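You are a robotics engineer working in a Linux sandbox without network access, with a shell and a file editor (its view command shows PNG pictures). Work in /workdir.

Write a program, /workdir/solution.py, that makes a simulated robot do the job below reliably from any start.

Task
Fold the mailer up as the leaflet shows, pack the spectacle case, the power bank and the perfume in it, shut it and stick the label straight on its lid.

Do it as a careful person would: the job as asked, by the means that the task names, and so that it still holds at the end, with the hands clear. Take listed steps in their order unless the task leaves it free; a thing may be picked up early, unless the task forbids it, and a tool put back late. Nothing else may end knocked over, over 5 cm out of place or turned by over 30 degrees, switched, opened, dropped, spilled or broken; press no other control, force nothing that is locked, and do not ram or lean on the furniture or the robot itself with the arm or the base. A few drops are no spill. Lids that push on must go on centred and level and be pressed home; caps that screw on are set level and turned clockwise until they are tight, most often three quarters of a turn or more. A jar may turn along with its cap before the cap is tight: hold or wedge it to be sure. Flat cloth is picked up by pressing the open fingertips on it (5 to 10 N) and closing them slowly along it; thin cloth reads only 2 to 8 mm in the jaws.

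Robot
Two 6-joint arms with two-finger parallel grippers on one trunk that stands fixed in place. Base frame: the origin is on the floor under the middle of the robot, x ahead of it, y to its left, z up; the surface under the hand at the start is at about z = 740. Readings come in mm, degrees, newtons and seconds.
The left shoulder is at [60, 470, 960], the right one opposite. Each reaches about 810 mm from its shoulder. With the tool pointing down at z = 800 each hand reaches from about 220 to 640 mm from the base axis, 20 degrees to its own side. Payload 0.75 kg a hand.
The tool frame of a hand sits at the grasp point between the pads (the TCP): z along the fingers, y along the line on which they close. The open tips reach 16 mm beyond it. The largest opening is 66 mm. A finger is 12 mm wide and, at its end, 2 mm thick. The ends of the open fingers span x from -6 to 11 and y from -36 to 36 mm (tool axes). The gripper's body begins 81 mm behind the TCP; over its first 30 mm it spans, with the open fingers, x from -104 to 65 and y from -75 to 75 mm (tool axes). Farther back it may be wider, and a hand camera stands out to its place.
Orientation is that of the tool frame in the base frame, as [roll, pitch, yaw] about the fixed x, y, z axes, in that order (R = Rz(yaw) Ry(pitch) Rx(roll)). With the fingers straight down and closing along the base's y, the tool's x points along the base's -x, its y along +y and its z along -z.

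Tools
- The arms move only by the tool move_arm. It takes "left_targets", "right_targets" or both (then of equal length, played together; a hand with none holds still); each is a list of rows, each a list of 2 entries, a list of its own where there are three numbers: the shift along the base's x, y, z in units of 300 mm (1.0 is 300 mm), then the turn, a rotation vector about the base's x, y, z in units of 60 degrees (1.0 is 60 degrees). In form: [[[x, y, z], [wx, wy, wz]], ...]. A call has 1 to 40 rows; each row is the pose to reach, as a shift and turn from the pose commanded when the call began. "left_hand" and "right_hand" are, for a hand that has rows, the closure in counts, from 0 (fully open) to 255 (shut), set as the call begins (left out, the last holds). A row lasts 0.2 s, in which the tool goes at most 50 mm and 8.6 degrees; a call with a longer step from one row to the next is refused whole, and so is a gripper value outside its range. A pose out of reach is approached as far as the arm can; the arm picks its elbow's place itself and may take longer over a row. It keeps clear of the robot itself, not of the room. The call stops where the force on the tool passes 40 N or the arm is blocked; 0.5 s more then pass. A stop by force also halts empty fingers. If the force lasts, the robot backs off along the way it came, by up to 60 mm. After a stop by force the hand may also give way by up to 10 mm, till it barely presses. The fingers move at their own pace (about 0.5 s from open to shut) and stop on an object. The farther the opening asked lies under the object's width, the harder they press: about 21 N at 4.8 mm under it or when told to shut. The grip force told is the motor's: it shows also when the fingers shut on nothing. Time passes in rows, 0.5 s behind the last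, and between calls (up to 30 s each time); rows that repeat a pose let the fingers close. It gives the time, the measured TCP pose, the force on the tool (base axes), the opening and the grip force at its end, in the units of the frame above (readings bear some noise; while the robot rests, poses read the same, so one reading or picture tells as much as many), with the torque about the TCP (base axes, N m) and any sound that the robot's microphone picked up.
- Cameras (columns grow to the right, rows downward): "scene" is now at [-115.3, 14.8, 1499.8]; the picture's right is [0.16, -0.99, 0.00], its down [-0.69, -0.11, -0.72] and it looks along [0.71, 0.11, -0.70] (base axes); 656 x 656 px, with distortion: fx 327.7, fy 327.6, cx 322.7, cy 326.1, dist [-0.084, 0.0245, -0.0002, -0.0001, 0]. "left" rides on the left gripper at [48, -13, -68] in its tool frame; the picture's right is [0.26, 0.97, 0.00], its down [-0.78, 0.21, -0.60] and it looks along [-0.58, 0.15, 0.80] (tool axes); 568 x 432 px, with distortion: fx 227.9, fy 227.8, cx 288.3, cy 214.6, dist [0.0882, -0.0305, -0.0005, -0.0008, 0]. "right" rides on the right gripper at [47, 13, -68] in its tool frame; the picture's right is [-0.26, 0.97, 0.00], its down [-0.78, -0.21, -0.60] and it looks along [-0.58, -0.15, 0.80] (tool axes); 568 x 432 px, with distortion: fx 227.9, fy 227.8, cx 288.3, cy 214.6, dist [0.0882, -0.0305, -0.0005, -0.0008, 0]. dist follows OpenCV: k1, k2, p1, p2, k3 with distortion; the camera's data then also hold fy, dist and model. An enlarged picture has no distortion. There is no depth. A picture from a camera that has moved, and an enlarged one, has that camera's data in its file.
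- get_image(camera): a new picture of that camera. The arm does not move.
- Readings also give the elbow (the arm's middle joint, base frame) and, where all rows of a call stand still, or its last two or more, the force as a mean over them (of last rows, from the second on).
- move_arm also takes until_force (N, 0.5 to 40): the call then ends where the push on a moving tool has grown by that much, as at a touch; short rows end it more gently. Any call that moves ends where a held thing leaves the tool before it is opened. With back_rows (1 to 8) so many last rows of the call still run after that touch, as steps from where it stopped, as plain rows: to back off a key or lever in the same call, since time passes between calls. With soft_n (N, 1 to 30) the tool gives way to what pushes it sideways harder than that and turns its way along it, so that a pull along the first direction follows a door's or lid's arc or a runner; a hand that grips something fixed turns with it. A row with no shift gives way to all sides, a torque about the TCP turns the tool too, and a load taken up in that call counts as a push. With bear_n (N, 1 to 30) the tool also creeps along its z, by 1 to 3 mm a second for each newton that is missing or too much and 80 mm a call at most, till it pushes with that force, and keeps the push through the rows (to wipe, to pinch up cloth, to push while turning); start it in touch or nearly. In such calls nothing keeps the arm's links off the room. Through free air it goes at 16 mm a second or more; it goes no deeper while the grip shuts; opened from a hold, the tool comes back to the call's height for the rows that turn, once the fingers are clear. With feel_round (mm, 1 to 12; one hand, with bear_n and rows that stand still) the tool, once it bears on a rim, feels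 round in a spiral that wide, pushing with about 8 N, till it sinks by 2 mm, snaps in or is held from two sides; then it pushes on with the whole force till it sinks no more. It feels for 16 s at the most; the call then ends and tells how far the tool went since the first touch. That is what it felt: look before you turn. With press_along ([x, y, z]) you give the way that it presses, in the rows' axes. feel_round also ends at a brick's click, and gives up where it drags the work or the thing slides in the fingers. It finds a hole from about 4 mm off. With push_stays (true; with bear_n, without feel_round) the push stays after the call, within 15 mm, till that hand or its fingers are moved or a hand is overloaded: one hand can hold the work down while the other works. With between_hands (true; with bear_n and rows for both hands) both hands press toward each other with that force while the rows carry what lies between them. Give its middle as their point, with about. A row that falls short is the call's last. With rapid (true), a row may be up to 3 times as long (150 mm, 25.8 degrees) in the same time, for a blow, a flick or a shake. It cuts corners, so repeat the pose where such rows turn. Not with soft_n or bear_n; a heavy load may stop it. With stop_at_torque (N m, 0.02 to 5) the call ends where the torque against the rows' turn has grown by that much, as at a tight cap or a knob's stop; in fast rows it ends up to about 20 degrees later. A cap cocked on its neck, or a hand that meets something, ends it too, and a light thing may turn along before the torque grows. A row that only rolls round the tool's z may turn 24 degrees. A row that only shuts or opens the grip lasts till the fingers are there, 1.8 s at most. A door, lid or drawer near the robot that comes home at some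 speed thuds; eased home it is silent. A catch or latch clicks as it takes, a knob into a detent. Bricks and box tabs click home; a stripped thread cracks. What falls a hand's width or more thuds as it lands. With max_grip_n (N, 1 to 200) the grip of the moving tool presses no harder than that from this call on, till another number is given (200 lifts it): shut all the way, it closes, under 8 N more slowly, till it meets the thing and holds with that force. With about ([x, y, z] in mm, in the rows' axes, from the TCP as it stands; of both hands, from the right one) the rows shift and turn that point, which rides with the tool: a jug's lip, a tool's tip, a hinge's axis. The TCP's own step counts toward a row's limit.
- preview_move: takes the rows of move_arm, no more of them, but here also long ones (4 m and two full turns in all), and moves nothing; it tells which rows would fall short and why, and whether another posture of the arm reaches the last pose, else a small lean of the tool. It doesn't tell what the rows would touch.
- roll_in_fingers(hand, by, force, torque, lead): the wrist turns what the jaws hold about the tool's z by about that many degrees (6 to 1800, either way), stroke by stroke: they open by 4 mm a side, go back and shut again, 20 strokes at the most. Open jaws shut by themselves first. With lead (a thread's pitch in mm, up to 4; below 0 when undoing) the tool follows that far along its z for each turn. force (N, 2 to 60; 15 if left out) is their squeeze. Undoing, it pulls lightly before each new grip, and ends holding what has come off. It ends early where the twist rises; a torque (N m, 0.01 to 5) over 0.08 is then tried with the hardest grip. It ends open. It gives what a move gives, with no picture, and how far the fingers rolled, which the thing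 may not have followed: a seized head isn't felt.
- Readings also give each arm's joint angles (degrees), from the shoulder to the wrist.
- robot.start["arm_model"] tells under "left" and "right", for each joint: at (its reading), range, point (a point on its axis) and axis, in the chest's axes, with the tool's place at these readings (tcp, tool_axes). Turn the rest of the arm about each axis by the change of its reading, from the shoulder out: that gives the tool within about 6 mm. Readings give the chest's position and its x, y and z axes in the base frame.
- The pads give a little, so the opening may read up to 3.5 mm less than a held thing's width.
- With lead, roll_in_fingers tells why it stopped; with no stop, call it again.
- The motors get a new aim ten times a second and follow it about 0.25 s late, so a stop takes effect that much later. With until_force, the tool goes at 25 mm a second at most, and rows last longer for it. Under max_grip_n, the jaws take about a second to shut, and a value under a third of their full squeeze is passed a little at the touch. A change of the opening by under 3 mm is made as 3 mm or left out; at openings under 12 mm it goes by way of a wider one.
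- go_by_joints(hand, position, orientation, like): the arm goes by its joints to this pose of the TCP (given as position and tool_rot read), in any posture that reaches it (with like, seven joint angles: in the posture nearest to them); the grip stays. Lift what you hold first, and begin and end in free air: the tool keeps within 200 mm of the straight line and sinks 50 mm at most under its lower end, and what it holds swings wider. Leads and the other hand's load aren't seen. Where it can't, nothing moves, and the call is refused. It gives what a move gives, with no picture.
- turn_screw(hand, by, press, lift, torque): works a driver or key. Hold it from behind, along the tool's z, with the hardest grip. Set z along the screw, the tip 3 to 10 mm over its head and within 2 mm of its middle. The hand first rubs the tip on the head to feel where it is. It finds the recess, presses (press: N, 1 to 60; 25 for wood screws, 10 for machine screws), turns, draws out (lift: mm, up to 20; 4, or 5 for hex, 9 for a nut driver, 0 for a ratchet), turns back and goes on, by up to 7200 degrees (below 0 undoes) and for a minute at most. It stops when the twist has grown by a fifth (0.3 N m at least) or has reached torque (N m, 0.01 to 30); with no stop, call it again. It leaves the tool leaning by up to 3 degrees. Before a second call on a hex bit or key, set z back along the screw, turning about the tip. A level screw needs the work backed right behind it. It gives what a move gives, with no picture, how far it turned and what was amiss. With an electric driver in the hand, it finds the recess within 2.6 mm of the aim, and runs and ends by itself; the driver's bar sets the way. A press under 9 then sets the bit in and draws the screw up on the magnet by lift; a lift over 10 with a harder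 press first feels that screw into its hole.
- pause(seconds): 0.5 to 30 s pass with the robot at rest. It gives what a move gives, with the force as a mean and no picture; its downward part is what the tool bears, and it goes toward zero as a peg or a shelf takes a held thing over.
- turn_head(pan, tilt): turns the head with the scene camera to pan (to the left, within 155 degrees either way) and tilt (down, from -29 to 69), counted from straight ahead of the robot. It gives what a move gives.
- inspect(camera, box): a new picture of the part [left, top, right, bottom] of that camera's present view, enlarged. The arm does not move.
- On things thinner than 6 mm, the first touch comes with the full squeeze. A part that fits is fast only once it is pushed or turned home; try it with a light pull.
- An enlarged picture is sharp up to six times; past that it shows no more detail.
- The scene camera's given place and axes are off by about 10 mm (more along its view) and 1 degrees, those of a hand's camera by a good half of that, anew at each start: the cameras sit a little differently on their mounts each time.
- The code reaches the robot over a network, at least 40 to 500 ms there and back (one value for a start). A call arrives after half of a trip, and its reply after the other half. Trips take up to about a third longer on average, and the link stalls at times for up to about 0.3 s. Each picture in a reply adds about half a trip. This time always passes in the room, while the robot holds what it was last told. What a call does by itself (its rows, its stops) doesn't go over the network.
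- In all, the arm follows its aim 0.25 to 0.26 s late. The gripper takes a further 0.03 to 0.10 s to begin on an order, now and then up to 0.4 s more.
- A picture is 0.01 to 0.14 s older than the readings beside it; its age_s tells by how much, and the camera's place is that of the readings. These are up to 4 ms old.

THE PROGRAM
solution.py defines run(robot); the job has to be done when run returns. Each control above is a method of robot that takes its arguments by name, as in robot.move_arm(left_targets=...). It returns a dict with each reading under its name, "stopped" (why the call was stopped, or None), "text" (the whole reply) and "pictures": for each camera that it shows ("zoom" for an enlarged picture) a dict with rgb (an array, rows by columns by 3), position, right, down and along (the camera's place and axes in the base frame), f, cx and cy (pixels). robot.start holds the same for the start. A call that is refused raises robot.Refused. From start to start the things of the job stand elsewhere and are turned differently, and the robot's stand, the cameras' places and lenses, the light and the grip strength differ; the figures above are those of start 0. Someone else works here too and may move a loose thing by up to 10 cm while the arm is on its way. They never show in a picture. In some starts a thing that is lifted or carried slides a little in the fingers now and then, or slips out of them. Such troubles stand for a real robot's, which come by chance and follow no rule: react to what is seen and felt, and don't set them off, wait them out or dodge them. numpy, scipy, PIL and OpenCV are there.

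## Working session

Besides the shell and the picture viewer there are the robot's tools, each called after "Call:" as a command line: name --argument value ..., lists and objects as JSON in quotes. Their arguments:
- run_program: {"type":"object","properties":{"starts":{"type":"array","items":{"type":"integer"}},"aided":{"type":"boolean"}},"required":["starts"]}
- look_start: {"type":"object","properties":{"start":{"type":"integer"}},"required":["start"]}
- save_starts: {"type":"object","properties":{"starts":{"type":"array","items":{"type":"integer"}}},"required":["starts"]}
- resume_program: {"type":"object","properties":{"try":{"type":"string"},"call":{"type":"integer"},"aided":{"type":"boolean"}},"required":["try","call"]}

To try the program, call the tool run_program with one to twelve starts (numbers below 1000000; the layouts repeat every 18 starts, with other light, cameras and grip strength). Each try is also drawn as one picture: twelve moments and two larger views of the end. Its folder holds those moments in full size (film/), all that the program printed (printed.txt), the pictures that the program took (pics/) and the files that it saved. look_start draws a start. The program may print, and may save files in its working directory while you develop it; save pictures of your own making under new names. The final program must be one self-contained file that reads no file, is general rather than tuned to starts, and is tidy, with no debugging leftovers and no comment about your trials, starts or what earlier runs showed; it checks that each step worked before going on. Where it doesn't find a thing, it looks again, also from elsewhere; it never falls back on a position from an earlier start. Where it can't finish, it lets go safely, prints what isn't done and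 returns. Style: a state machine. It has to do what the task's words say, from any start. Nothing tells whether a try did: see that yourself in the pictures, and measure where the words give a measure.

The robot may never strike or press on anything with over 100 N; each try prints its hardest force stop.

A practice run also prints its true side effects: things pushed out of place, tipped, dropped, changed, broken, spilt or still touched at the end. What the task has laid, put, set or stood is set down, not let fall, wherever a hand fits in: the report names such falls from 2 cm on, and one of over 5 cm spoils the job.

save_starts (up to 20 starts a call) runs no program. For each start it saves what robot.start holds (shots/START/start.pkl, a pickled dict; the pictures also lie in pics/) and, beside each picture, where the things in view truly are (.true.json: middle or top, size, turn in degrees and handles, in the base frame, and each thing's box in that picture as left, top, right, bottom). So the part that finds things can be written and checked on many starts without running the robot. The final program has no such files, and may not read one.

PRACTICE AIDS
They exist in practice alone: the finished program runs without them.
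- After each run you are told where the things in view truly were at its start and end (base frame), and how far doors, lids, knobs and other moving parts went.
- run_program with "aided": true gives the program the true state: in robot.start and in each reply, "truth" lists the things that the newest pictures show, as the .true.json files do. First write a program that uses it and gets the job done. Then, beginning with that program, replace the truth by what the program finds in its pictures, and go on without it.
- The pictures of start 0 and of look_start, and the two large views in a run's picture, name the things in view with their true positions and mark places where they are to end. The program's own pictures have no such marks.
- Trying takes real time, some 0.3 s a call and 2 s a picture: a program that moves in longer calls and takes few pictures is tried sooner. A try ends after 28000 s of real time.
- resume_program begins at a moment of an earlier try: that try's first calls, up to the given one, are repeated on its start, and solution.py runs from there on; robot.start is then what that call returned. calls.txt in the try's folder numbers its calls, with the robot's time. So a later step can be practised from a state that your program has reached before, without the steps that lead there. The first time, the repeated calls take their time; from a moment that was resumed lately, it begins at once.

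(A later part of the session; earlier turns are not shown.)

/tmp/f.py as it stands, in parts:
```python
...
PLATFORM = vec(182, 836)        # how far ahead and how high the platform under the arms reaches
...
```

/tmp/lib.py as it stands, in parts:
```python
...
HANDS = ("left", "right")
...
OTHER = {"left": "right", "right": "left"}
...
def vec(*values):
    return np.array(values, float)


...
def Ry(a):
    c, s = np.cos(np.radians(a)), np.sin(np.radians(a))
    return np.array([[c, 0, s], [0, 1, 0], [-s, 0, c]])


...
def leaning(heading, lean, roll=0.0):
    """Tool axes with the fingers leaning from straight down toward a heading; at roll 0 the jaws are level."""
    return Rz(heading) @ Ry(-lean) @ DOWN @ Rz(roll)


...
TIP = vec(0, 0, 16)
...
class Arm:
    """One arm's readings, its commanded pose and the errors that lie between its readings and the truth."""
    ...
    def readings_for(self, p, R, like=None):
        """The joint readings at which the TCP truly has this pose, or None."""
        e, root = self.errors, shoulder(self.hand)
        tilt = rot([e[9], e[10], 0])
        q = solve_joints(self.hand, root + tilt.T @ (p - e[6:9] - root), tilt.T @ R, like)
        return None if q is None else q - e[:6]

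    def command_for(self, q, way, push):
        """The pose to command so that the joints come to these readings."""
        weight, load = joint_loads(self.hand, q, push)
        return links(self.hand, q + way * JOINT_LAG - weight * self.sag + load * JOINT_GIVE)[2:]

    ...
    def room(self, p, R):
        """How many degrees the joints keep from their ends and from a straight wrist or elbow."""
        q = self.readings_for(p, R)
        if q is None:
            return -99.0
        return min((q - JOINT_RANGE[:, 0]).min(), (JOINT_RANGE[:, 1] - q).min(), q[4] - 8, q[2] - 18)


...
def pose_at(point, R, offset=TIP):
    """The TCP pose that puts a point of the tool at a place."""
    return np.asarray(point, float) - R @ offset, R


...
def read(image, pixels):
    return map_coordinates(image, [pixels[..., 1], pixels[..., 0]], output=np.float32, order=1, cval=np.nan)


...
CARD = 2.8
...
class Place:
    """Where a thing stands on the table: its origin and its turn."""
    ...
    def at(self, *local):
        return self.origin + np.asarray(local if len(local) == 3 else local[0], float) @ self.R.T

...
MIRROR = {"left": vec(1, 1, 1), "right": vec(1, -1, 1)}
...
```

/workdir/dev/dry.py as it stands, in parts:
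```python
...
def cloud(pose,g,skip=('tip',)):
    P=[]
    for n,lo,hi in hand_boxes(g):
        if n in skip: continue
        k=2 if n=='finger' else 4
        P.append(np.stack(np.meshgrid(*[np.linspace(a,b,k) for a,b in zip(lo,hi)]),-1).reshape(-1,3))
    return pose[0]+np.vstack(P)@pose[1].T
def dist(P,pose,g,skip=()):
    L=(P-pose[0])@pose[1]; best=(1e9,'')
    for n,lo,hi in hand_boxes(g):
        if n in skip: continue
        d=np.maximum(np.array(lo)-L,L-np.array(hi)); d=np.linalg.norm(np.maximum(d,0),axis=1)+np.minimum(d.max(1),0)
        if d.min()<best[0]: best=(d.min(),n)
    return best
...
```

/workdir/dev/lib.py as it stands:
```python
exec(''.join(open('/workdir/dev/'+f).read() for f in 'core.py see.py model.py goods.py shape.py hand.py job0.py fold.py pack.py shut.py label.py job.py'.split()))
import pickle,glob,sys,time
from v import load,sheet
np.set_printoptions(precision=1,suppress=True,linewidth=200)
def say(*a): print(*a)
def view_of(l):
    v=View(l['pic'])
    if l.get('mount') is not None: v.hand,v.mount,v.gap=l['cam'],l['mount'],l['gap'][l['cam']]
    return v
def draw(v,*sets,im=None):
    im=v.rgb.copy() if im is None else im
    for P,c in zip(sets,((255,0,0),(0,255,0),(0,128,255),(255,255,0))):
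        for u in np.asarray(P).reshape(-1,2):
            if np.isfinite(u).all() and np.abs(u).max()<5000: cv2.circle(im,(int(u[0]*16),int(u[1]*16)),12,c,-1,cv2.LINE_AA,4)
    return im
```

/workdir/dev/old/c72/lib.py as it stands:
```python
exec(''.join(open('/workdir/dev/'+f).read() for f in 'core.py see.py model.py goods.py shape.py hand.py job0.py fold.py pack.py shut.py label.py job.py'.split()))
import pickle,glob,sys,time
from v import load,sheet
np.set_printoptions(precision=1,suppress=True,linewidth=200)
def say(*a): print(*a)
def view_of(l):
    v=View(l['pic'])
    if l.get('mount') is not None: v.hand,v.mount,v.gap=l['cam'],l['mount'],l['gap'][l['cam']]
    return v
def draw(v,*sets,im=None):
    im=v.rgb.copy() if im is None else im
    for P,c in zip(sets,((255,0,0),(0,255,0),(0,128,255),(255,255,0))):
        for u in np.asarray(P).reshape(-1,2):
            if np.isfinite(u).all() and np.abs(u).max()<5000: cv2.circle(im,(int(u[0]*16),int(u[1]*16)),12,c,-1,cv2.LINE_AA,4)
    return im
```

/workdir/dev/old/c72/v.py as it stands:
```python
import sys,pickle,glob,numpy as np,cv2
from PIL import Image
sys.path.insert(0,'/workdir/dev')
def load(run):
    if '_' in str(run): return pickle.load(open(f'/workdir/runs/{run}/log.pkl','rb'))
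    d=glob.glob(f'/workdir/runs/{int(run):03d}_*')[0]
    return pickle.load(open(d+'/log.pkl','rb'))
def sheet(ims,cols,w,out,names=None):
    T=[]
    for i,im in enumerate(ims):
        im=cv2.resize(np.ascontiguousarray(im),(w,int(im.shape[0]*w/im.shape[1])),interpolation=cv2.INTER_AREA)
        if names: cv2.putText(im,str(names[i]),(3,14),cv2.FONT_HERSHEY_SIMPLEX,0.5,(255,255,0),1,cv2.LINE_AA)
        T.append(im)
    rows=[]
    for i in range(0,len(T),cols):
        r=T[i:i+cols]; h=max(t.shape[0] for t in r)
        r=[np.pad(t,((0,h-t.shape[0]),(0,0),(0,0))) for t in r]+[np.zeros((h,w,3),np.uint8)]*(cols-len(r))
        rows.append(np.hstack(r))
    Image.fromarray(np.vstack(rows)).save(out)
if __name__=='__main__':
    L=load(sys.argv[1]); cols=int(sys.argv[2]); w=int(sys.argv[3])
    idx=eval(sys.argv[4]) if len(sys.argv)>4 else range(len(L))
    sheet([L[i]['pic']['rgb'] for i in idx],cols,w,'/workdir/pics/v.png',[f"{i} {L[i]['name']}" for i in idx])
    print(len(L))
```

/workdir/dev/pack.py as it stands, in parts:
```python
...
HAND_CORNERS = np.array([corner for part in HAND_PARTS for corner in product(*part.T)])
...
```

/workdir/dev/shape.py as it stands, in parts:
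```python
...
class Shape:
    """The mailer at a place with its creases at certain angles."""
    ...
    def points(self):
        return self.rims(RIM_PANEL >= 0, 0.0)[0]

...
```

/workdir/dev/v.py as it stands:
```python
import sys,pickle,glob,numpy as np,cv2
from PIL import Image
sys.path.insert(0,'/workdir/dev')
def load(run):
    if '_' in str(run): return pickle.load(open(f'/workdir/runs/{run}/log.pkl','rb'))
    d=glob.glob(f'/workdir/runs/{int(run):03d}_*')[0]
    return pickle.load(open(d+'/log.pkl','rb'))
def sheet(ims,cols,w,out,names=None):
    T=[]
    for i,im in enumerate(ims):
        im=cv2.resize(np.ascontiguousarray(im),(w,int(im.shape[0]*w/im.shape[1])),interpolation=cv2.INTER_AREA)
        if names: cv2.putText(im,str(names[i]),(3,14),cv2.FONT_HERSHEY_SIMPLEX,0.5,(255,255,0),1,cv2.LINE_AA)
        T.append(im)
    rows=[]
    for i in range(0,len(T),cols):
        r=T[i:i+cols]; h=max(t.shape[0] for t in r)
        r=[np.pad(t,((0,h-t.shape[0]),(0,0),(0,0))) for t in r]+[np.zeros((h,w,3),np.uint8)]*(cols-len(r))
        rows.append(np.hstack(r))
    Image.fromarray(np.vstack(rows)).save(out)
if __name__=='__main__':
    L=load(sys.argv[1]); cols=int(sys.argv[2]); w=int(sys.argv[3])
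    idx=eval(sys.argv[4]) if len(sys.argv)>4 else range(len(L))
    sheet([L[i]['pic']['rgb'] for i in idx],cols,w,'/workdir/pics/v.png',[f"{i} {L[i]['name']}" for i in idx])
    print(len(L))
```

```bash
cd /workdir/dev; grep -n "^PLATFORM" *.py; cat > t60.py <<'E'
exec(open('lib.py').read())
L=[(344,144,5),(346,21,-35),(344,54,-32),(309,-7,-6),(301,92,-33),(298,5,22),(369,126,19),(281,89,-12),(331,29,5),(306,65,21),(291,51,27),(349,44,-14),(276,-5,-21),(326,-34,18),(314,44,0),(329,-27,-24),(349,13,24),(318,-25,-18),(315,0,20),(315,-40,20),(315,60,20),(414,10,-2)]
def pose(box,name,point,R,offset=TIP):
    m=MIRROR[name]; return pose_at(box.at(m*point),box.R@(m[:,None]*R*m),m*offset)
def part(p):
    P=p[0]+HAND_CORNERS@p[1].T; d=(P-[PLATFORM[0],0,PLATFORM[1]])[:,::2].max(1); k=d.argmin(); return round(d[k]),k//8
for n,l in enumerate(L):
    box=Place(*l); out=[]
    for R in (leaning(-60,12),leaning(-90,12),leaning(-90,12,-20),leaning(-100,12)):
        o=[]
        for h in HANDS:
            a=Arm(h); p=pose(box,h,vec(40,140,CARD+2),R); q=a.readings_for(*p)
            c=a.command_for(q,np.zeros(6),vec(0,0,-10))
            o.append((part(c),round(a.room(*p))))
        out.append(o)
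    print(n,l,*out,sep='  ')
E
python3 t60.py
```

```text
goods.py:5:PLATFORM = vec(182, 836)        # how far ahead and how high the platform under the arms reaches
0  (344, 144, 5)  [((91, np.int64(2)), 12), ((118, np.int64(2)), 17)]  [((106, np.int64(2)), 20), ((135, np.int64(2)), 15)]  [((101, np.int64(2)), 20), ((131, np.int64(2)), 15)]  [((110, np.int64(2)), 23), ((134, np.int64(2)), 14)]
1  (346, 21, -35)  [((197, np.int64(2)), 23), ((29, np.int64(4)), 21)]  [((204, np.int64(2)), 19), ((20, np.int64(2)), 18)]  [((204, np.int64(2)), 19), ((28, np.int64(2)), 18)]  [((202, np.int64(3)), 17), ((20, np.int64(2)), 18)]
2  (344, 54, -32)  [((191, np.int64(2)), 28), ((32, np.int64(2)), 25)]  [((195, np.int64(2)), 24), ((24, np.int64(2)), 21)]  [((196, np.int64(2)), 24), ((32, np.int64(2)), 21)]  [((197, np.int64(3)), 23), ((27, np.int64(2)), 22)]
3  (309, -7, -6)  [((85, np.int64(2)), 23), ((53, np.int64(2)), 17)]  [((102, np.int64(2)), 29), ((68, np.int64(2)), 22)]  [((99, np.int64(2)), 29), ((63, np.int64(2)), 22)]  [((101, np.int64(2)), 32), ((73, np.int64(2)), 24)]
4  (301, 92, -33)  [((149, np.int64(2)), 30), ((-6, np.int64(4)), 28)]  [((154, np.int64(2)), 33), ((-14, np.int64(2)), 23)]  [((155, np.int64(2)), 33), ((-8, np.int64(2)), 23)]  [((155, np.int64(3)), 31), ((-14, np.int64(2)), 23)]
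5  (298, 5, 22)  [((11, np.int64(2)), 15), ((119, np.int64(2)), 30)]  [((8, np.int64(2)), 14), ((127, np.int64(2)), 30)]  [((12, np.int64(2)), 14), ((133, np.int64(2)), 30)]  [((13, np.int64(2)), 15), ((130, np.int64(2)), 28)]
6  (369, 126, 19)  [((82, np.int64(2)), 10), ((182, np.int64(2)), 8)]  [((85, np.int64(2)), 15), ((191, np.int64(2)), 1)]  [((88, np.int64(2)), 15), ((198, np.int64(2)), 1)]  [((92, np.int64(2)), 18), ((194, np.int64(2)), -3)]
7  (281, 89, -12)  [((74, np.int64(2)), 16), ((16, np.int64(2)), 25)]  [((87, np.int64(2)), 25), ((20, np.int64(2)), 25)]  [((88, np.int64(2)), 25), ((20, np.int64(2)), 25)]  [((88, np.int64(2)), 28), ((29, np.int64(2)), 27)]
8  (331, 29, 5)  [((78, np.int64(2)), 18), ((105, np.int64(2)), 27)]  [((93, np.int64(2)), 23), ((121, np.int64(2)), 31)]  [((88, np.int64(2)), 23), ((118, np.int64(2)), 31)]  [((97, np.int64(2)), 26), ((121, np.int64(2)), 30)]
9  (306, 65, 21)  [((20, np.int64(2)), 9), ((125, np.int64(2)), 25)]  [((19, np.int64(2)), 10), ((133, np.int64(2)), 22)]  [((22, np.int64(2)), 10), ((139, np.int64(2)), 22)]  [((23, np.int64(2)), 13), ((136, np.int64(2)), 21)]
10  (291, 51, 27)  [((-6, np.int64(2)), 10), ((127, np.int64(2)), 26)]  [((-13, np.int64(2)), 8), ((131, np.int64(2)), 23)]  [((-6, np.int64(2)), 8), ((135, np.int64(2)), 23)]  [((-9, np.int64(2)), 9), ((136, np.int64(2)), 21)]
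11  (349, 44, -14)  [((148, np.int64(2)), 28), ((74, np.int64(2)), 24)]  [((160, np.int64(2)), 32), ((81, np.int64(2)), 26)]  [((162, np.int64(2)), 32), ((81, np.int64(2)), 26)]  [((161, np.int64(2)), 31), ((89, np.int64(2)), 28)]
12  (276, -5, -21)  [((95, np.int64(2)), 27), ((-9, np.int64(2)), 13)]  [((102, np.int64(2)), 32), ((-11, np.int64(2)), 13)]  [((109, np.int64(2)), 32), ((-8, np.int64(2)), 13)]  [((106, np.int64(2)), 31), ((-6, np.int64(2)), 14)]
13  (326, -34, 18)  [((42, np.int64(2)), 20), ((136, np.int64(2)), 28)]  [((46, np.int64(2)), 21), ((146, np.int64(2)), 32)]  [((47, np.int64(2)), 21), ((151, np.int64(2)), 32)]  [((53, np.int64(2)), 23), ((148, np.int64(2)), 31)]
14  (314, 44, 0)  [((74, np.int64(2)), 17), ((74, np.int64(2)), 24)]  [((93, np.int64(2)), 23), ((93, np.int64(2)), 29)]  [((86, np.int64(2)), 23), ((86, np.int64(2)), 29)]  [((92, np.int64(2)), 26), ((92, np.int64(2)), 32)]
15  (329, -27, -24)  [((156, np.int64(2)), 26), ((32, np.int64(2)), 14)]  [((162, np.int64(2)), 22), ((31, np.int64(2)), 14)]  [((168, np.int64(2)), 22), ((35, np.int64(2)), 14)]  [((166, np.int64(2)), 21), ((36, np.int64(2)), 16)]
16  (349, 13, 24)  [((52, np.int64(2)), 17), ((176, np.int64(2)), 25)]  [((51, np.int64(2)), 17), ((182, np.int64(2)), 21)]  [((55, np.int64(2)), 17), ((188, np.int64(2)), 21)]  [((56, np.int64(2)), 19), ((186, np.int64(2)), 20)]
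17  (318, -25, -18)  [((128, np.int64(2)), 30), ((34, np.int64(2)), 14)]  [((138, np.int64(2)), 27), ((38, np.int64(2)), 16)]  [((143, np.int64(2)), 27), ((39, np.int64(2)), 16)]  [((140, np.int64(2)), 26), ((45, np.int64(2)), 18)]
18  (315, 0, 20)  [((26, np.int64(2)), 16), ((131, np.int64(2)), 30)]  [((28, np.int64(2)), 16), ((139, np.int64(2)), 29)]  [((31, np.int64(2)), 16), ((146, np.int64(2)), 29)]  [((35, np.int64(2)), 18), ((142, np.int64(2)), 28)]
19  (315, -40, 20)  [((27, np.int64(2)), 20), ((131, np.int64(2)), 27)]  [((29, np.int64(2)), 20), ((139, np.int64(2)), 33)]  [((31, np.int64(2)), 20), ((146, np.int64(2)), 33)]  [((35, np.int64(2)), 22), ((142, np.int64(2)), 32)]
20  (315, 60, 20)  [((26, np.int64(2)), 10), ((131, np.int64(2)), 25)]  [((28, np.int64(2)), 12), ((139, np.int64(2)), 23)]  [((31, np.int64(2)), 12), ((146, np.int64(2)), 23)]  [((35, np.int64(2)), 14), ((142, np.int64(2)), 21)]
21  (414, 10, -2)  [((179, np.int64(2)), 29), ((169, np.int64(2)), 29)]  [((198, np.int64(2)), 27), ((187, np.int64(2)), 27)]  [((192, np.int64(2)), 27), ((180, np.int64(2)), 27)]  [((197, np.int64(2)), 26), ((187, np.int64(2)), 26)]
```

```bash
cd /workdir; for d in runs/10[4568]_start*; do echo -n "$d "; awk '/^## .* raise the back wall/{f=1} /^## .* lift the front wall/{if(f){print last; exit}} /   see /{last=$0}' $d/out.txt | cut -c1-90; done 2>/dev/null | awk '{print}' | sed 's/runs\///' | cut -c1-110
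```

```text
104_start110    see 31 [311.2  -2.   20.6] [ 4.2 -5.  -0.5] 0.013 back=46/44? tilt 0
104_start111    see 32 [314.8  -1.7  21.3] [ 0.8 -0.7  0.1] 0.020 back=47/45? tilt 0
104_start112    see 42 [310.6  -4.6  22. ] [-1.4 -5.6  0.2] 0.009 back=49/46? tilt 0
104_start113    see 28 [316.2  -7.2  23.2] [3.2 3.8 0.5] 0.017 back=48/44? tilt 0
104_start114    see 30 [313.1  -2.5  21.7] [-0.9  2.5 -0.1] 0.021 back=33/45? tilt 0
104_start115    see 28 [310.2   1.7  18.9] [0.2 1.7 0.2] 0.013 back=46/44? tilt 0
104_start116    see 30 [315.8  -1.3  20.6] [3.8 0.7 0.4] 0.014 back=34/45? tilt 0
104_start117    see 31 [314.2  -3.3  21.5] [ 5.2 -1.3 -0.6] 0.019 back=49/46? tilt 0
104_start118    see 33 [314.   -7.3  23.9] [14.   5.7  0.6] 0.012 back=47/44? tilt 0
104_start119    see 28 [318.1  -3.2  19.6] [4.1 4.8 0.2] 0.012 back=48/46? tilt 0
104_start120    see 33 [311.3  -4.7  22.3] [2.3 3.3 0.8] 0.016 back=47/46? tilt 0
104_start121    see 28 [313.8  -9.4  22.7] [-1.2  1.6  0.6] 0.011 back=49/46? tilt 0
105_start110    see 31 [310.1  -1.2  21.6] [ 4.1 -5.2 -0.3] 0.013 back=46/44? tilt 0
105_start112    see 40 [309.6  -2.1  21.6] [-0.4 -6.1  0.4] 0.009 back=50/47? tilt 0
105_start116    see 30 [315.4   1.7  20.7] [3.4 0.7 0.5] 0.012 back=34/45? tilt 0
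105_start117    see 31 [312.3   0.2  20.9] [ 6.3 -0.8 -0.6] 0.018 back=49/46? tilt 0
105_start118    see 34 [309.6  -3.1  22.2] [13.6  3.9  0.4] 0.013 back=47/44? tilt 0
105_start123    see 35 [310.6  -3.6  21.7] [-4.4  0.4  0.2] 0.012 back=47/46? tilt 0
105_start124    see 31 [307.1  -3.6  23.7] [5.1 0.4 0. ] 0.007 back=54/46? tilt 0
105_start125    see 32 [311.4  -1.9  21.1] [0.4 0.1 0.8] 0.012 back=34/46? tilt 0
105_start126    see 32 [313.6  24.   20.2] [-4.4  3.   0.3] 0.009 back=34/44? tilt 0
105_start127    see 32 [309.5  -0.9  20.8] [ 4.5 -4.9 -0.9] 0.010 back=47/45? tilt 0
105_start128    see 31 [311.   -0.7  21. ] [ 4.  -3.7 -0.5] 0.012 back=48/46? tilt 0
105_start129    see 30 [310.9 -11.8  21.6] [-0.1  0.2  0.3] 0.018 back=47/45? tilt 0
106_start112    see 33 [310.6  -3.4  22. ] [-1.4 -5.4  0.3] 0.009 back=49/46? tilt 0
106_start117    see 32 [312.3  -1.7  20.7] [ 5.3 -0.7 -0.5] 0.019 back=49/45? tilt 0
106_start123    see 32 [310.2  -4.3  21.8] [-3.8  0.7  0.4] 0.012 back=47/46? tilt 0
106_start126    see 30 [321.1  24.6  21.1] [-3.9  3.6  0.6] 0.010 back=35/45? tilt 0
106_start127    see 36 [312.8  -1.6  21.7] [ 4.8 -5.6 -0.8] 0.010 back=47/45? tilt 0
106_start129    see 31 [311.1  -2.4  20.8] [-0.9 -0.4 -0. ] 0.021 back=46/44? tilt 0
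106_start130    see 32 [309.9  -4.5  22.1] [-1.1 -3.5  0.6] 0.009 back=49/45? tilt 0
106_start131    see 31 [313.6   0.4  22.3] [1.6 5.4 0.4] 0.018 back=46/44? tilt 0
106_start132    see 26 [324.5  -2.7  23.6] [-0.5  2.3  0.1] 0.015 back=34/43? tilt 0
106_start133    see 28 [312.6  -8.9  24.2] [2.6 2.1 0.5] 0.013 back=47/45? tilt 0
106_start134    see 30 [315.4 -12.1  23.5] [5.4 0.9 0.8] 0.010 back=47/44? tilt 0
106_start135    see 28 [315.   -3.1  23.1] [ 4.  -3.1 -0.9] 0.020 back=49/46? tilt 0
108_start130 runs/108_start132    see 31 [310.6  -7.   22.1] [-0.4  2.   0. ] 0.016 back=34/43? tilt 0
108_start136    see 31 [315.5  -1.   21.1] [13.5  5.   0.6] 0.015 back=48/45? tilt 0
108_start137    see 30 [313.9 -11.   21.1] [ 2.9  1.  -0.1] 0.010 back=47/44? tilt 0
108_start138    see 31 [312.1  -0.5  20.6] [4.1 1.5 0.4] 0.017 back=46/45? tilt 0
108_start139    see 27 [315.5  -7.4  22.4] [-0.5 -1.4  0.3] 0.021 back=34/44? tilt 0
108_start140    see 32 [315.9   0.3  21. ] [ 7.9  0.3 -0.2] 0.019 back=46/44? tilt 0
108_start141    see 32 [312.3  -1.6  21.2] [ 0.3 -1.6  0.7] 0.016 back=32/45? tilt 0
108_start142    see 31 [315.1  -0.6  20.1] [ 4.1 -0.6 -0. ] 0.016 back=33/44? tilt 0
108_start143    see 32 [313.9   0.1  21.5] [-1.1  2.1  0.9] 0.014 back=33/45? tilt 0
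```

```bash
cd /workdir; for d in runs/108_start*; do echo "== $d"; awk '/^## .* lift the lid/{f=1} /^## .* raise the front wall/{exit} f&&/dragged|   see |hold|eased|TROUBLE/{print}' $d/out.txt | cut -c1-100; done
```

```text
== runs/108_start130
TROUBLE lift the lid: a hand fell short of its way
   see 25 [303.2  86.6 -34.1] [ 0.2 -4.4 -0.2] 0.000 lid=0/-0? tilt 0
TROUBLE lift the lid: a hand fell short of its way
   see 27 [304.9  86.3 -34.7] [-0.1 -4.7 -0.2] 0.000 lid=0/-0? tilt 0
TROUBLE lift the lid: a hand fell short of its way
== runs/108_start132
   dragged [ 35.7 139.9   3.5] [ 41.5 139.4   7.3]
   see 22 [325.8   4.7  20.5] [-1.2  2.7  0. ] 0.004 lid=-1/-0? tilt 0
   hold right 20 [101.8  53.2   5. ] [ 5.3  5.4 20.3]
   see 24 [323.3  -3.3  23.1] [-0.7  2.7  0.2] 0.004 lid=0/1 tilt 0
   hold right 20 [103.9  56.3   4.9] [ 6.8  8.3 20.6]
   see 26 [320.6  -9.1  24.7] [-1.4  2.9 -0.3] 0.003 lid=-0/0 tilt 0
   dragged [ 42.6 142.8   4.5] [ 40.6 140.    6.7]
   see 27 [314.5   1.9  19.6] [-0.5  2.9  0.1] 0.004 lid=-0/0? tilt 0
   hold right 20 [100.3  52.2   4.8] [ 4.7  5.1 22.2]
   see 29 [312.4  -4.7  21.3] [-0.6  2.3  0.2] 0.004 lid=3/4 tilt 0
   hold right 16 [-28.7  -4.8   3.1] [ 4.5  6.2 14.8]
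   see 31 [310.6  -7.   22.1] [-0.4  2.   0. ] 0.016 back=34/43? tilt 0
   dragged [ 22.  141.5   4.2] [ 30.5 144.7   5. ]
   see 32 [361.9  -1.2  14. ] [-1.1  2.8 -0.2] 0.004 back=36/43? tilt 0
   dragged [ 22.9 141.7   4.4] [ 31.2 143.8   5.4]
   see 33 [408.2   6.9   1.5] [-1.8  2.9 -0.2] 0.005 back=37/43? tilt 0
   hold right 20 [41.6 48.7  4.4] [ 4.7  4.5 22.9]
   see 35 [407.    5.8   1.7] [-2.   2.8  0.1] 0.003 front=7/7 back=37/39 tilt 0
   see 37 [407.    5.5   1.7] [-2.   3.5  0.2] 0.003 front=21/21 back=37/39 tilt 0
== runs/108_start136
   dragged [ 33.8 135.4   6.7] [ 39.1 142.1   6.8]
   see 23 [313.8  -0.6  22. ] [12.8  5.4  0.8] 0.005 lid=-0/-0? tilt 0
   hold right 20 [101.6  54.9   7.3] [ 2.6  1.7 25. ]
   see 25 [312.5  -7.3  24.9] [13.5  5.7  0.4] 0.004 lid=1/1 tilt 0
   dragged [ 38.2 138.7   6.8] [ 39.8 141.6   7.1]
   see 26 [314.9  -4.   20.3] [12.9  5.   0.4] 0.005 lid=1/1? tilt 0
   hold right 20 [103.   55.    7.2] [ 5.9  3.8 26.1]
   eased [102.1  55.5   7.2] [ 5.3  6.2 17.1]
   see 28 [310.8 -13.8  23. ] [13.8  5.2  0.8] 0.004 lid=6/6 tilt 0
   dragged [ 39.8 139.5   7.5] [ 40.3 140.    6.1]
   see 29 [316.1  -0.7  20.3] [13.1  5.3  0.6] 0.005 lid=6/6? tilt 0
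   hold right 16 [-28.9  -4.8   5.5] [ 2.3  2.8 21.9]
   see 31 [315.5  -1.   21.1] [13.5  5.   0.6] 0.015 back=48/45? tilt 0
   dragged [ 24.5 141.4   7. ] [ 29.2 144.7   6.4]
   see 32 [375.2   2.7   9. ] [12.2  5.7  0.5] 0.008 back=36/45? tilt 0
   dragged [ 25.4 142.    7.4] [ 31.5 143.2   6.6]
   see 33 [414.5   8.3  -0.4] [12.5  6.3  0.5] 0.011 back=39/45? tilt 0
   hold right 20 [40.  51.4  6.7] [-1.4 -1.4 26.3]
   eased [39.8 51.4  6.6] [ 4.1  3.5 21.6]
   see 35 [415.3   9.5  -0.6] [12.3  6.5  0.2] 0.017 front=11/13 back=39/40 tilt 0
== runs/108_start137
   dragged [ 39.5 138.6   7.2] [ 38.4 138.8   6.2]
   see 24 [320.4   1.2  16.5] [ 3.4 -0.8 -0. ] 0.004 lid=-1/-0? tilt 0
   hold right 20 [101.5  55.    5. ] [ 3.5  4.8 23. ]
   see 26 [318.2  -3.4  18.1] [ 3.2 -0.4  0.3] 0.005 lid=-0/0 tilt 0
   hold right 20 [102.1  56.4   5.1] [ 4.2  4.6 22.4]
   see 28 [315.7 -11.   20.6] [ 3.7 -1.   0.1] 0.003 lid=4/5 tilt 0
   hold right 16 [-30.   -3.9   4. ] [ 1.7  1.  18.9]
   see 30 [313.9 -11.   21.1] [ 2.9  1.  -0.1] 0.010 back=47/44? tilt 0
   dragged [ 27.6 140.    7.2] [ 30.6 145.1   6.3]
   see 31 [372.8  -1.7   9.4] [2.8 0.3 0. ] 0.015 back=41/44? tilt 0
   dragged [ 28.2 142.3   7.7] [ 29.2 142.3   6.4]
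   see 32 [414.6   8.5  -0.3] [1.6 0.5 0. ] 0.007 back=38/44? tilt 0
   hold right 20 [39.8 50.1  4.7] [ 1.6  0.8 24. ]
   see 34 [415.    9.4  -0.3] [2.  0.4 0.2] 0.006 front=4/4 back=38/39 tilt 0
   see 36 [415.4   9.5  -0.6] [2.4 0.5 0.3] 0.006 front=16/16 back=38/39 tilt 0
== runs/108_start138
   dragged [ 41.8 138.6   7.9] [ 43.7 142.7   5.9]
   see 24 [310.2  -1.2  16.1] [ 5.2 -0.2  0.5] 0.006 lid=-0/-0? tilt 0
   hold right 20 [101.5  55.4   5.1] [ 4.5  5.4 21.7]
   see 26 [307.3  -7.3  18.2] [ 5.3 -0.3  0.5] 0.005 lid=1/1 tilt 0
   hold right 20 [102.2  55.3   4.9] [ 5.2  7.4 21. ]
   see 28 [304.  -14.9  20.4] [5.  0.1 0.5] 0.004 lid=4/4 tilt 0
   dragged [ 42.9 140.9   6.7] [ 40.2 139.5   5.9]
   see 29 [314.5  -0.6  20.1] [ 5.5 -0.6  0.2] 0.005 lid=5/4? tilt 0
   hold right 16 [-30.5  -4.5   3.4] [ 3.3  5.6 17.2]
   see 31 [312.1  -0.5  20.6] [4.1 1.5 0.4] 0.017 back=46/45? tilt 0
   dragged [ 27.1 140.5   6.8] [ 30.5 145.8   6.1]
   see 32 [373.1  -3.6   9.3] [4.1 1.4 0.3] 0.009 back=42/45? tilt 0
   dragged [ 26.8 140.8   7.7] [ 31.3 143.6   6.4]
   see 33 [414.9  -2.7   0.1] [2.9 2.3 0.4] 0.013 back=41/45? tilt 0
   hold right 20 [40.  50.1  5.1] [ 0.7  1.  23.5]
   see 35 [414.9  -2.1   0.2] [2.9 1.9 0.7] 0.016 front=9/10 back=40/40 tilt 0
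   see 37 [415.1  -2.3   0.2] [3.1 1.7 0.7] 0.016 front=20/22 back=40/40 tilt 0
== runs/108_start139
   dragged [ 40.  139.1   8.1] [ 43.  138.8   5.8]
   see 23 [316.9  -1.   19.2] [-0.1 -1.   0.2] 0.004 lid=-0/-0? tilt 0
   hold right 20 [101.8  54.3   5.2] [ 2.   1.7 25.9]
   see 25 [316.5  -5.7  21.7] [-0.5 -1.7  0.6] 0.003 lid=5/5 tilt 0
   hold right 16 [-27.9  -7.5   5.1] [ 2.4  8.6 19.7]
   see 27 [315.5  -7.4  22.4] [-0.5 -1.4  0.3] 0.021 back=34/44? tilt 0
   dragged [ 30.1 144.    6.8] [ 30.7 142.4   5.9]
   see 28 [374.6  -0.3  10.2] [-1.4 -1.3  0.2] 0.016 back=38/44? tilt 0
   dragged [ 28.7 145.2   7.4] [ 32.2 140.2   6.2]
   see 29 [415.3   9.1  -0.9] [-1.7 -0.9  0.2] 0.007 back=39/44? tilt 0
   hold right 20 [40.4 48.   5. ] [-0.5  1.6 24.1]
   see 31 [417.1  10.9  -0.9] [-1.9 -1.1  0.1] 0.008 front=11/12 back=39/39 tilt 0
== runs/108_start140
   dragged [ 34.5 136.    6.3] [ 42.1 145.7   6.7]
   see 25 [319.1  -1.6  18.6] [ 7.1 -0.6 -0.1] 0.005 lid=-0/-0? tilt 0
   hold right 20 [102.2  54.7   6. ] [ 4.5  4.6 23.9]
   see 27 [316.4  -7.6  20.6] [ 7.4 -0.6 -0.3] 0.005 lid=0/0 tilt 0
   hold right 20 [102.5  54.    5.9] [ 4.8  6.7 23.9]
   see 29 [314.7 -14.6  23. ] [ 7.7 -0.6 -0.1] 0.003 lid=4/5 tilt 0
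   dragged [ 39.9 140.3   7.3] [ 39.  135.3   6.3]
   see 30 [317.3   0.8  20.4] [ 7.3 -0.2 -0.1] 0.004 lid=5/5? tilt 0
   hold right 16 [-29.   -5.1   4. ] [ 3.4  6.5 19.9]
   see 32 [315.9   0.3  21. ] [ 7.9  0.3 -0.2] 0.019 back=46/44? tilt 0
   dragged [ 27.8 141.7   6.8] [ 30.6 143.3   6.4]
   see 33 [373.5   1.3   9.6] [ 6.5 -0.7 -0.4] 0.008 back=37/44? tilt 0
   dragged [ 26.4 144.3   7.7] [ 30.9 140.6   6.7]
   see 34 [413.5   8.8   0.4] [ 6.5 -0.2 -0.2] 0.011 back=39/44? tilt 0
   hold right 20 [40.7 49.3  5.9] [ 2.6  2.  26.2]
   eased [40.6 49.3  5.9] [ 1.9  5.1 22.4]
   see 36 [414.9  11.    0.4] [ 5.9  0.  -0.4] 0.013 front=5/6 back=39/39 tilt 0
   see 38 [414.9  11.    0.3] [ 5.9  0.  -0.2] 0.014 front=18/19 back=38/39 tilt 0
== runs/108_start141
   dragged [ 40.8 138.3   8. ] [ 41.9 140.8   5.7]
   see 24 [318.3  -1.6  16. ] [-0.7 -1.6  0.5] 0.006 lid=-1/-0? tilt 0
   dragged [ 39.7 138.4   8.3] [ 41.6 139.3   5.9]
   see 25 [314.3  -0.9  21. ] [ 0.3 -1.9  0.5] 0.006 lid=-1/-0? tilt 0
   hold right 20 [100.   55.6   4.5] [ 2.9  3.8 22.6]
   see 27 [312.2  -8.2  23.8] [ 0.2 -1.2  0.6] 0.004 lid=1/2 tilt 0
   hold right 20 [100.7  54.9   4.3] [ 5.5  4.4 22.6]
   see 29 [310.9 -14.3  25.7] [ 0.9 -1.3  0.6] 0.004 lid=4/6 tilt 0
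   dragged [ 39.4 137.9   7.2] [ 40.9 139.3   7. ]
   see 30 [313.9   0.8  20.5] [-0.1 -1.2  0.8] 0.005 lid=5/6? tilt 0
   hold right 16 [-29.1  -5.1   3.9] [ 3.1  5.9 17.1]
   see 32 [312.3  -1.6  21.2] [ 0.3 -1.6  0.7] 0.016 back=32/45? tilt 0
   dragged [ 26.7 139.3   6.6] [ 31.5 146.2   6.1]
   see 33 [374.    3.5   9.5] [-1.   0.5  0.4] 0.014 back=37/45? tilt 0
   dragged [ 26.6 139.2   7.4] [ 32.4 143.5   6.2]
   see 34 [416.3   6.8  -0.3] [-1.7  0.8  0.3] 0.010 back=38/45? tilt 0
   hold right 20 [40.8 48.6  4.4] [ 3.5  3.3 20.9]
   see 36 [415.6   6.9  -0.3] [-2.4  1.9  0.4] 0.011 front=14/15 back=38/40 tilt 0
== runs/108_start142
   dragged [ 39.7 139.6   6.2] [ 41.2 140.5   7.7]
   see 24 [317.5  -2.8  20.8] [ 4.5  0.2 -0.1] 0.003 lid=-0/-0? tilt 0
   hold right 20 [103.2  53.9   6.4] [ 5.5  4.4 23.4]
   see 26 [316.2  -8.3  23. ] [ 4.2 -0.3 -0.1] 0.003 lid=0/1 tilt 0
   hold right 20 [102.6  53.4   6.3] [ 5.9  5.4 22. ]
   see 28 [315.9 -13.9  25.4] [3.9 0.1 0.2] 0.003 lid=4/4 tilt 0
   dragged [ 41.2 141.    7.3] [ 41.4 140.3   7.2]
   see 29 [315.8   0.7  19.8] [ 3.8 -0.3 -0.1] 0.003 lid=5/4? tilt 0
   hold right 16 [-28.5  -6.3   4.9] [ 2.5  6.5 18.7]
   see 31 [315.1  -0.6  20.1] [ 4.1 -0.6 -0. ] 0.016 back=33/44? tilt 0
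   dragged [ 25.2 138.7   6.3] [ 33.2 145.4   6.1]
   see 32 [377.7   2.9   8.6] [ 3.7 -0.1 -0.2] 0.015 back=37/44? tilt 0
   dragged [ 27.  140.3   6.5] [ 32.8 142.4   6.4]
   see 33 [417.1   7.7  -0.3] [ 3.1 -0.3 -0.3] 0.008 back=38/44? tilt 0
   hold right 20 [40.5 49.2  6.1] [ 1.8  0.7 23.7]
   see 35 [418.8   9.7  -0.6] [ 2.8 -0.3 -0.1] 0.008 front=4/4 back=38/40 tilt 0
   see 37 [418.9   9.9  -0.8] [ 2.9 -0.1 -0.2] 0.008 front=16/17 back=38/40 tilt 0
== runs/108_start143
   dragged [ 41.  139.2   7.8] [ 41.7 140.6   4.3]
   see 24 [316.8  -0.3  15. ] [-2.2  2.7  0.7] 0.005 lid=-0/-0? tilt 0
   dragged [ 39.3 139.    7.9] [ 43.8 140.3   4.5]
   see 25 [314.3  -0.5  20.8] [-1.7  2.5  0.9] 0.005 lid=-0/-0? tilt 0
   hold right 20 [101.   56.1   3.4] [ 0.8  0.5 25.6]
   see 27 [313.2  -5.5  23. ] [-1.8  2.5  1.2] 0.005 lid=0/1 tilt 0
   hold right 20 [102.7  56.    3.6] [ 6.8  6.9 21.9]
   see 29 [309.9 -13.1  25.1] [-1.1  2.9  1.1] 0.004 lid=4/4 tilt 0
   dragged [ 42.7 139.1   7.9] [ 39.7 139.7   4.7]
   see 30 [314.6   1.2  21. ] [-1.4  3.2  0.8] 0.005 lid=4/4? tilt 0
   hold right 16 [-28.7  -3.5   2.9] [ 2.9  3.1 19.3]
   see 32 [313.9   0.1  21.5] [-1.1  2.1  0.9] 0.014 back=33/45? tilt 0
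   dragged [ 26.9 139.6   6.6] [ 30.8 145.4   4.5]
   see 33 [373.8  12.7   9.1] [-3.2  4.7  0.9] 0.014 back=41/45? tilt 0
   dragged [ 26.4 141.7   7.2] [ 29.6 143.5   4.4]
   see 34 [415.5  24.6  -1.3] [-3.5  5.6  0.8] 0.008 back=38/45? tilt 0
   hold right 20 [40.7 52.3  3.2] [ 0.1 -1.1 24.2]
   see 36 [415.6  25.   -1.4] [-3.4  6.   1. ] 0.009 front=12/13 back=38/40 tilt 0
```

```bash
cd /workdir/dev; cat > t60.py <<'E'
exec(open('lib.py').read()); exec(open('dry.py').read())
L=[(346,21,-35),(301,92,-33),(298,5,22),(281,89,-12),(306,65,21),(291,51,27),(276,-5,-21),(270,0,-35),(270,60,30),(305,0,25),(305,25,25),(315,0,20)]
def pose(box,name,point,R,offset=TIP):
    m=MIRROR[name]; return pose_at(box.at(m*point),box.R@(m[:,None]*R*m),m*offset)
def part(p):
    P=p[0]+HAND_CORNERS@p[1].T; d=(P-[PLATFORM[0],0,PLATFORM[1]])[:,::2].max(1); k=d.argmin(); return round(d[k])
for n,l in enumerate(L):
    box=Place(*l); out=[]; h='left' if l[2]>0 else 'right'; x=40 if n<9 else 24
    for y,R in ((140,leaning(-60,12)),(120,leaning(-60,12)),(100,leaning(-60,12)),(140,Ry(6)@leaning(-60,12)),(140,Ry(12)@leaning(-60,12)),(120,Ry(6)@leaning(-60,12)),(100,Ry(12)@leaning(-60,12))):
        a=Arm(h); p=pose(box,h,vec(x,y,CARD+2),R); q=a.readings_for(*p)
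        c=a.command_for(q,np.zeros(6),vec(0,0,-10))
        o=pose(box,OTHER[h],vec(x,140,CARD+2),leaning(-60,12))
        P=Shape(box,{'back':47}).points(); P=P[P[:,2]>748]
        out.append((part(c),round(a.room(*p)),round(dist(cloud(p,0),o,0)[0]))+((round(dist(P,p,0)[0]),dist(P,p,0)[1]) if x==24 else ()))
    print(l,*out,sep='  ')
E
python3 t60.py
```

```text
(346, 21, -35)  (29, 21, 115)  (40, 24, 95)  (52, 26, 75)  (36, 20, 116)  (44, 21, 118)  (48, 23, 96)  (67, 26, 79)
(301, 92, -33)  (-6, 28, 115)  (0, 31, 95)  (11, 29, 75)  (-1, 26, 116)  (6, 25, 118)  (8, 29, 96)  (27, 30, 79)
(298, 5, 22)  (11, 15, 115)  (18, 17, 95)  (20, 19, 75)  (19, 16, 116)  (28, 20, 118)  (26, 19, 96)  (43, 24, 79)
(281, 89, -12)  (16, 25, 115)  (20, 27, 95)  (20, 30, 75)  (24, 27, 116)  (33, 31, 118)  (28, 30, 96)  (42, 28, 79)
(306, 65, 21)  (20, 9, 115)  (22, 11, 95)  (30, 13, 75)  (29, 12, 116)  (38, 18, 118)  (34, 14, 96)  (52, 21, 79)
(291, 51, 27)  (-6, 10, 115)  (3, 12, 95)  (12, 14, 75)  (2, 11, 116)  (10, 14, 118)  (11, 13, 96)  (29, 18, 79)
(276, -5, -21)  (-9, 13, 115)  (-2, 16, 95)  (5, 18, 75)  (-1, 15, 116)  (8, 18, 118)  (6, 17, 96)  (22, 23, 79)
(270, 0, -35)  (-30, 17, 115)  (-30, 19, 95)  (-20, 21, 75)  (-24, 14, 116)  (-19, 13, 118)  (-24, 16, 96)  (-8, 18, 79)
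(270, 60, 30)  (-29, 9, 115)  (-19, 11, 95)  (-12, 13, 75)  (-23, 8, 116)  (-17, 10, 118)  (-13, 10, 96)  (3, 14, 79)
(305, 0, 25)  (-2, 16, 115, 36, 'finger')  (6, 18, 95, 39, 'rail')  (15, 21, 75, 33, 'finger')  (5, 16, 116, 34, 'finger')  (14, 19, 118, 30, 'finger')  (14, 19, 96, 27, 'rail')  (31, 23, 79, 12, 'rail')
(305, 25, 25)  (-2, 13, 115, 36, 'finger')  (6, 15, 95, 39, 'rail')  (15, 18, 75, 33, 'finger')  (5, 14, 116, 34, 'finger')  (14, 17, 118, 30, 'finger')  (14, 16, 96, 27, 'rail')  (31, 21, 79, 12, 'rail')
(315, 0, 20)  (17, 16, 115, 36, 'finger')  (20, 18, 95, 39, 'rail')  (25, 21, 75, 33, 'finger')  (25, 18, 116, 34, 'finger')  (34, 22, 118, 30, 'finger')  (30, 20, 96, 27, 'rail')  (48, 26, 79, 12, 'rail')
```

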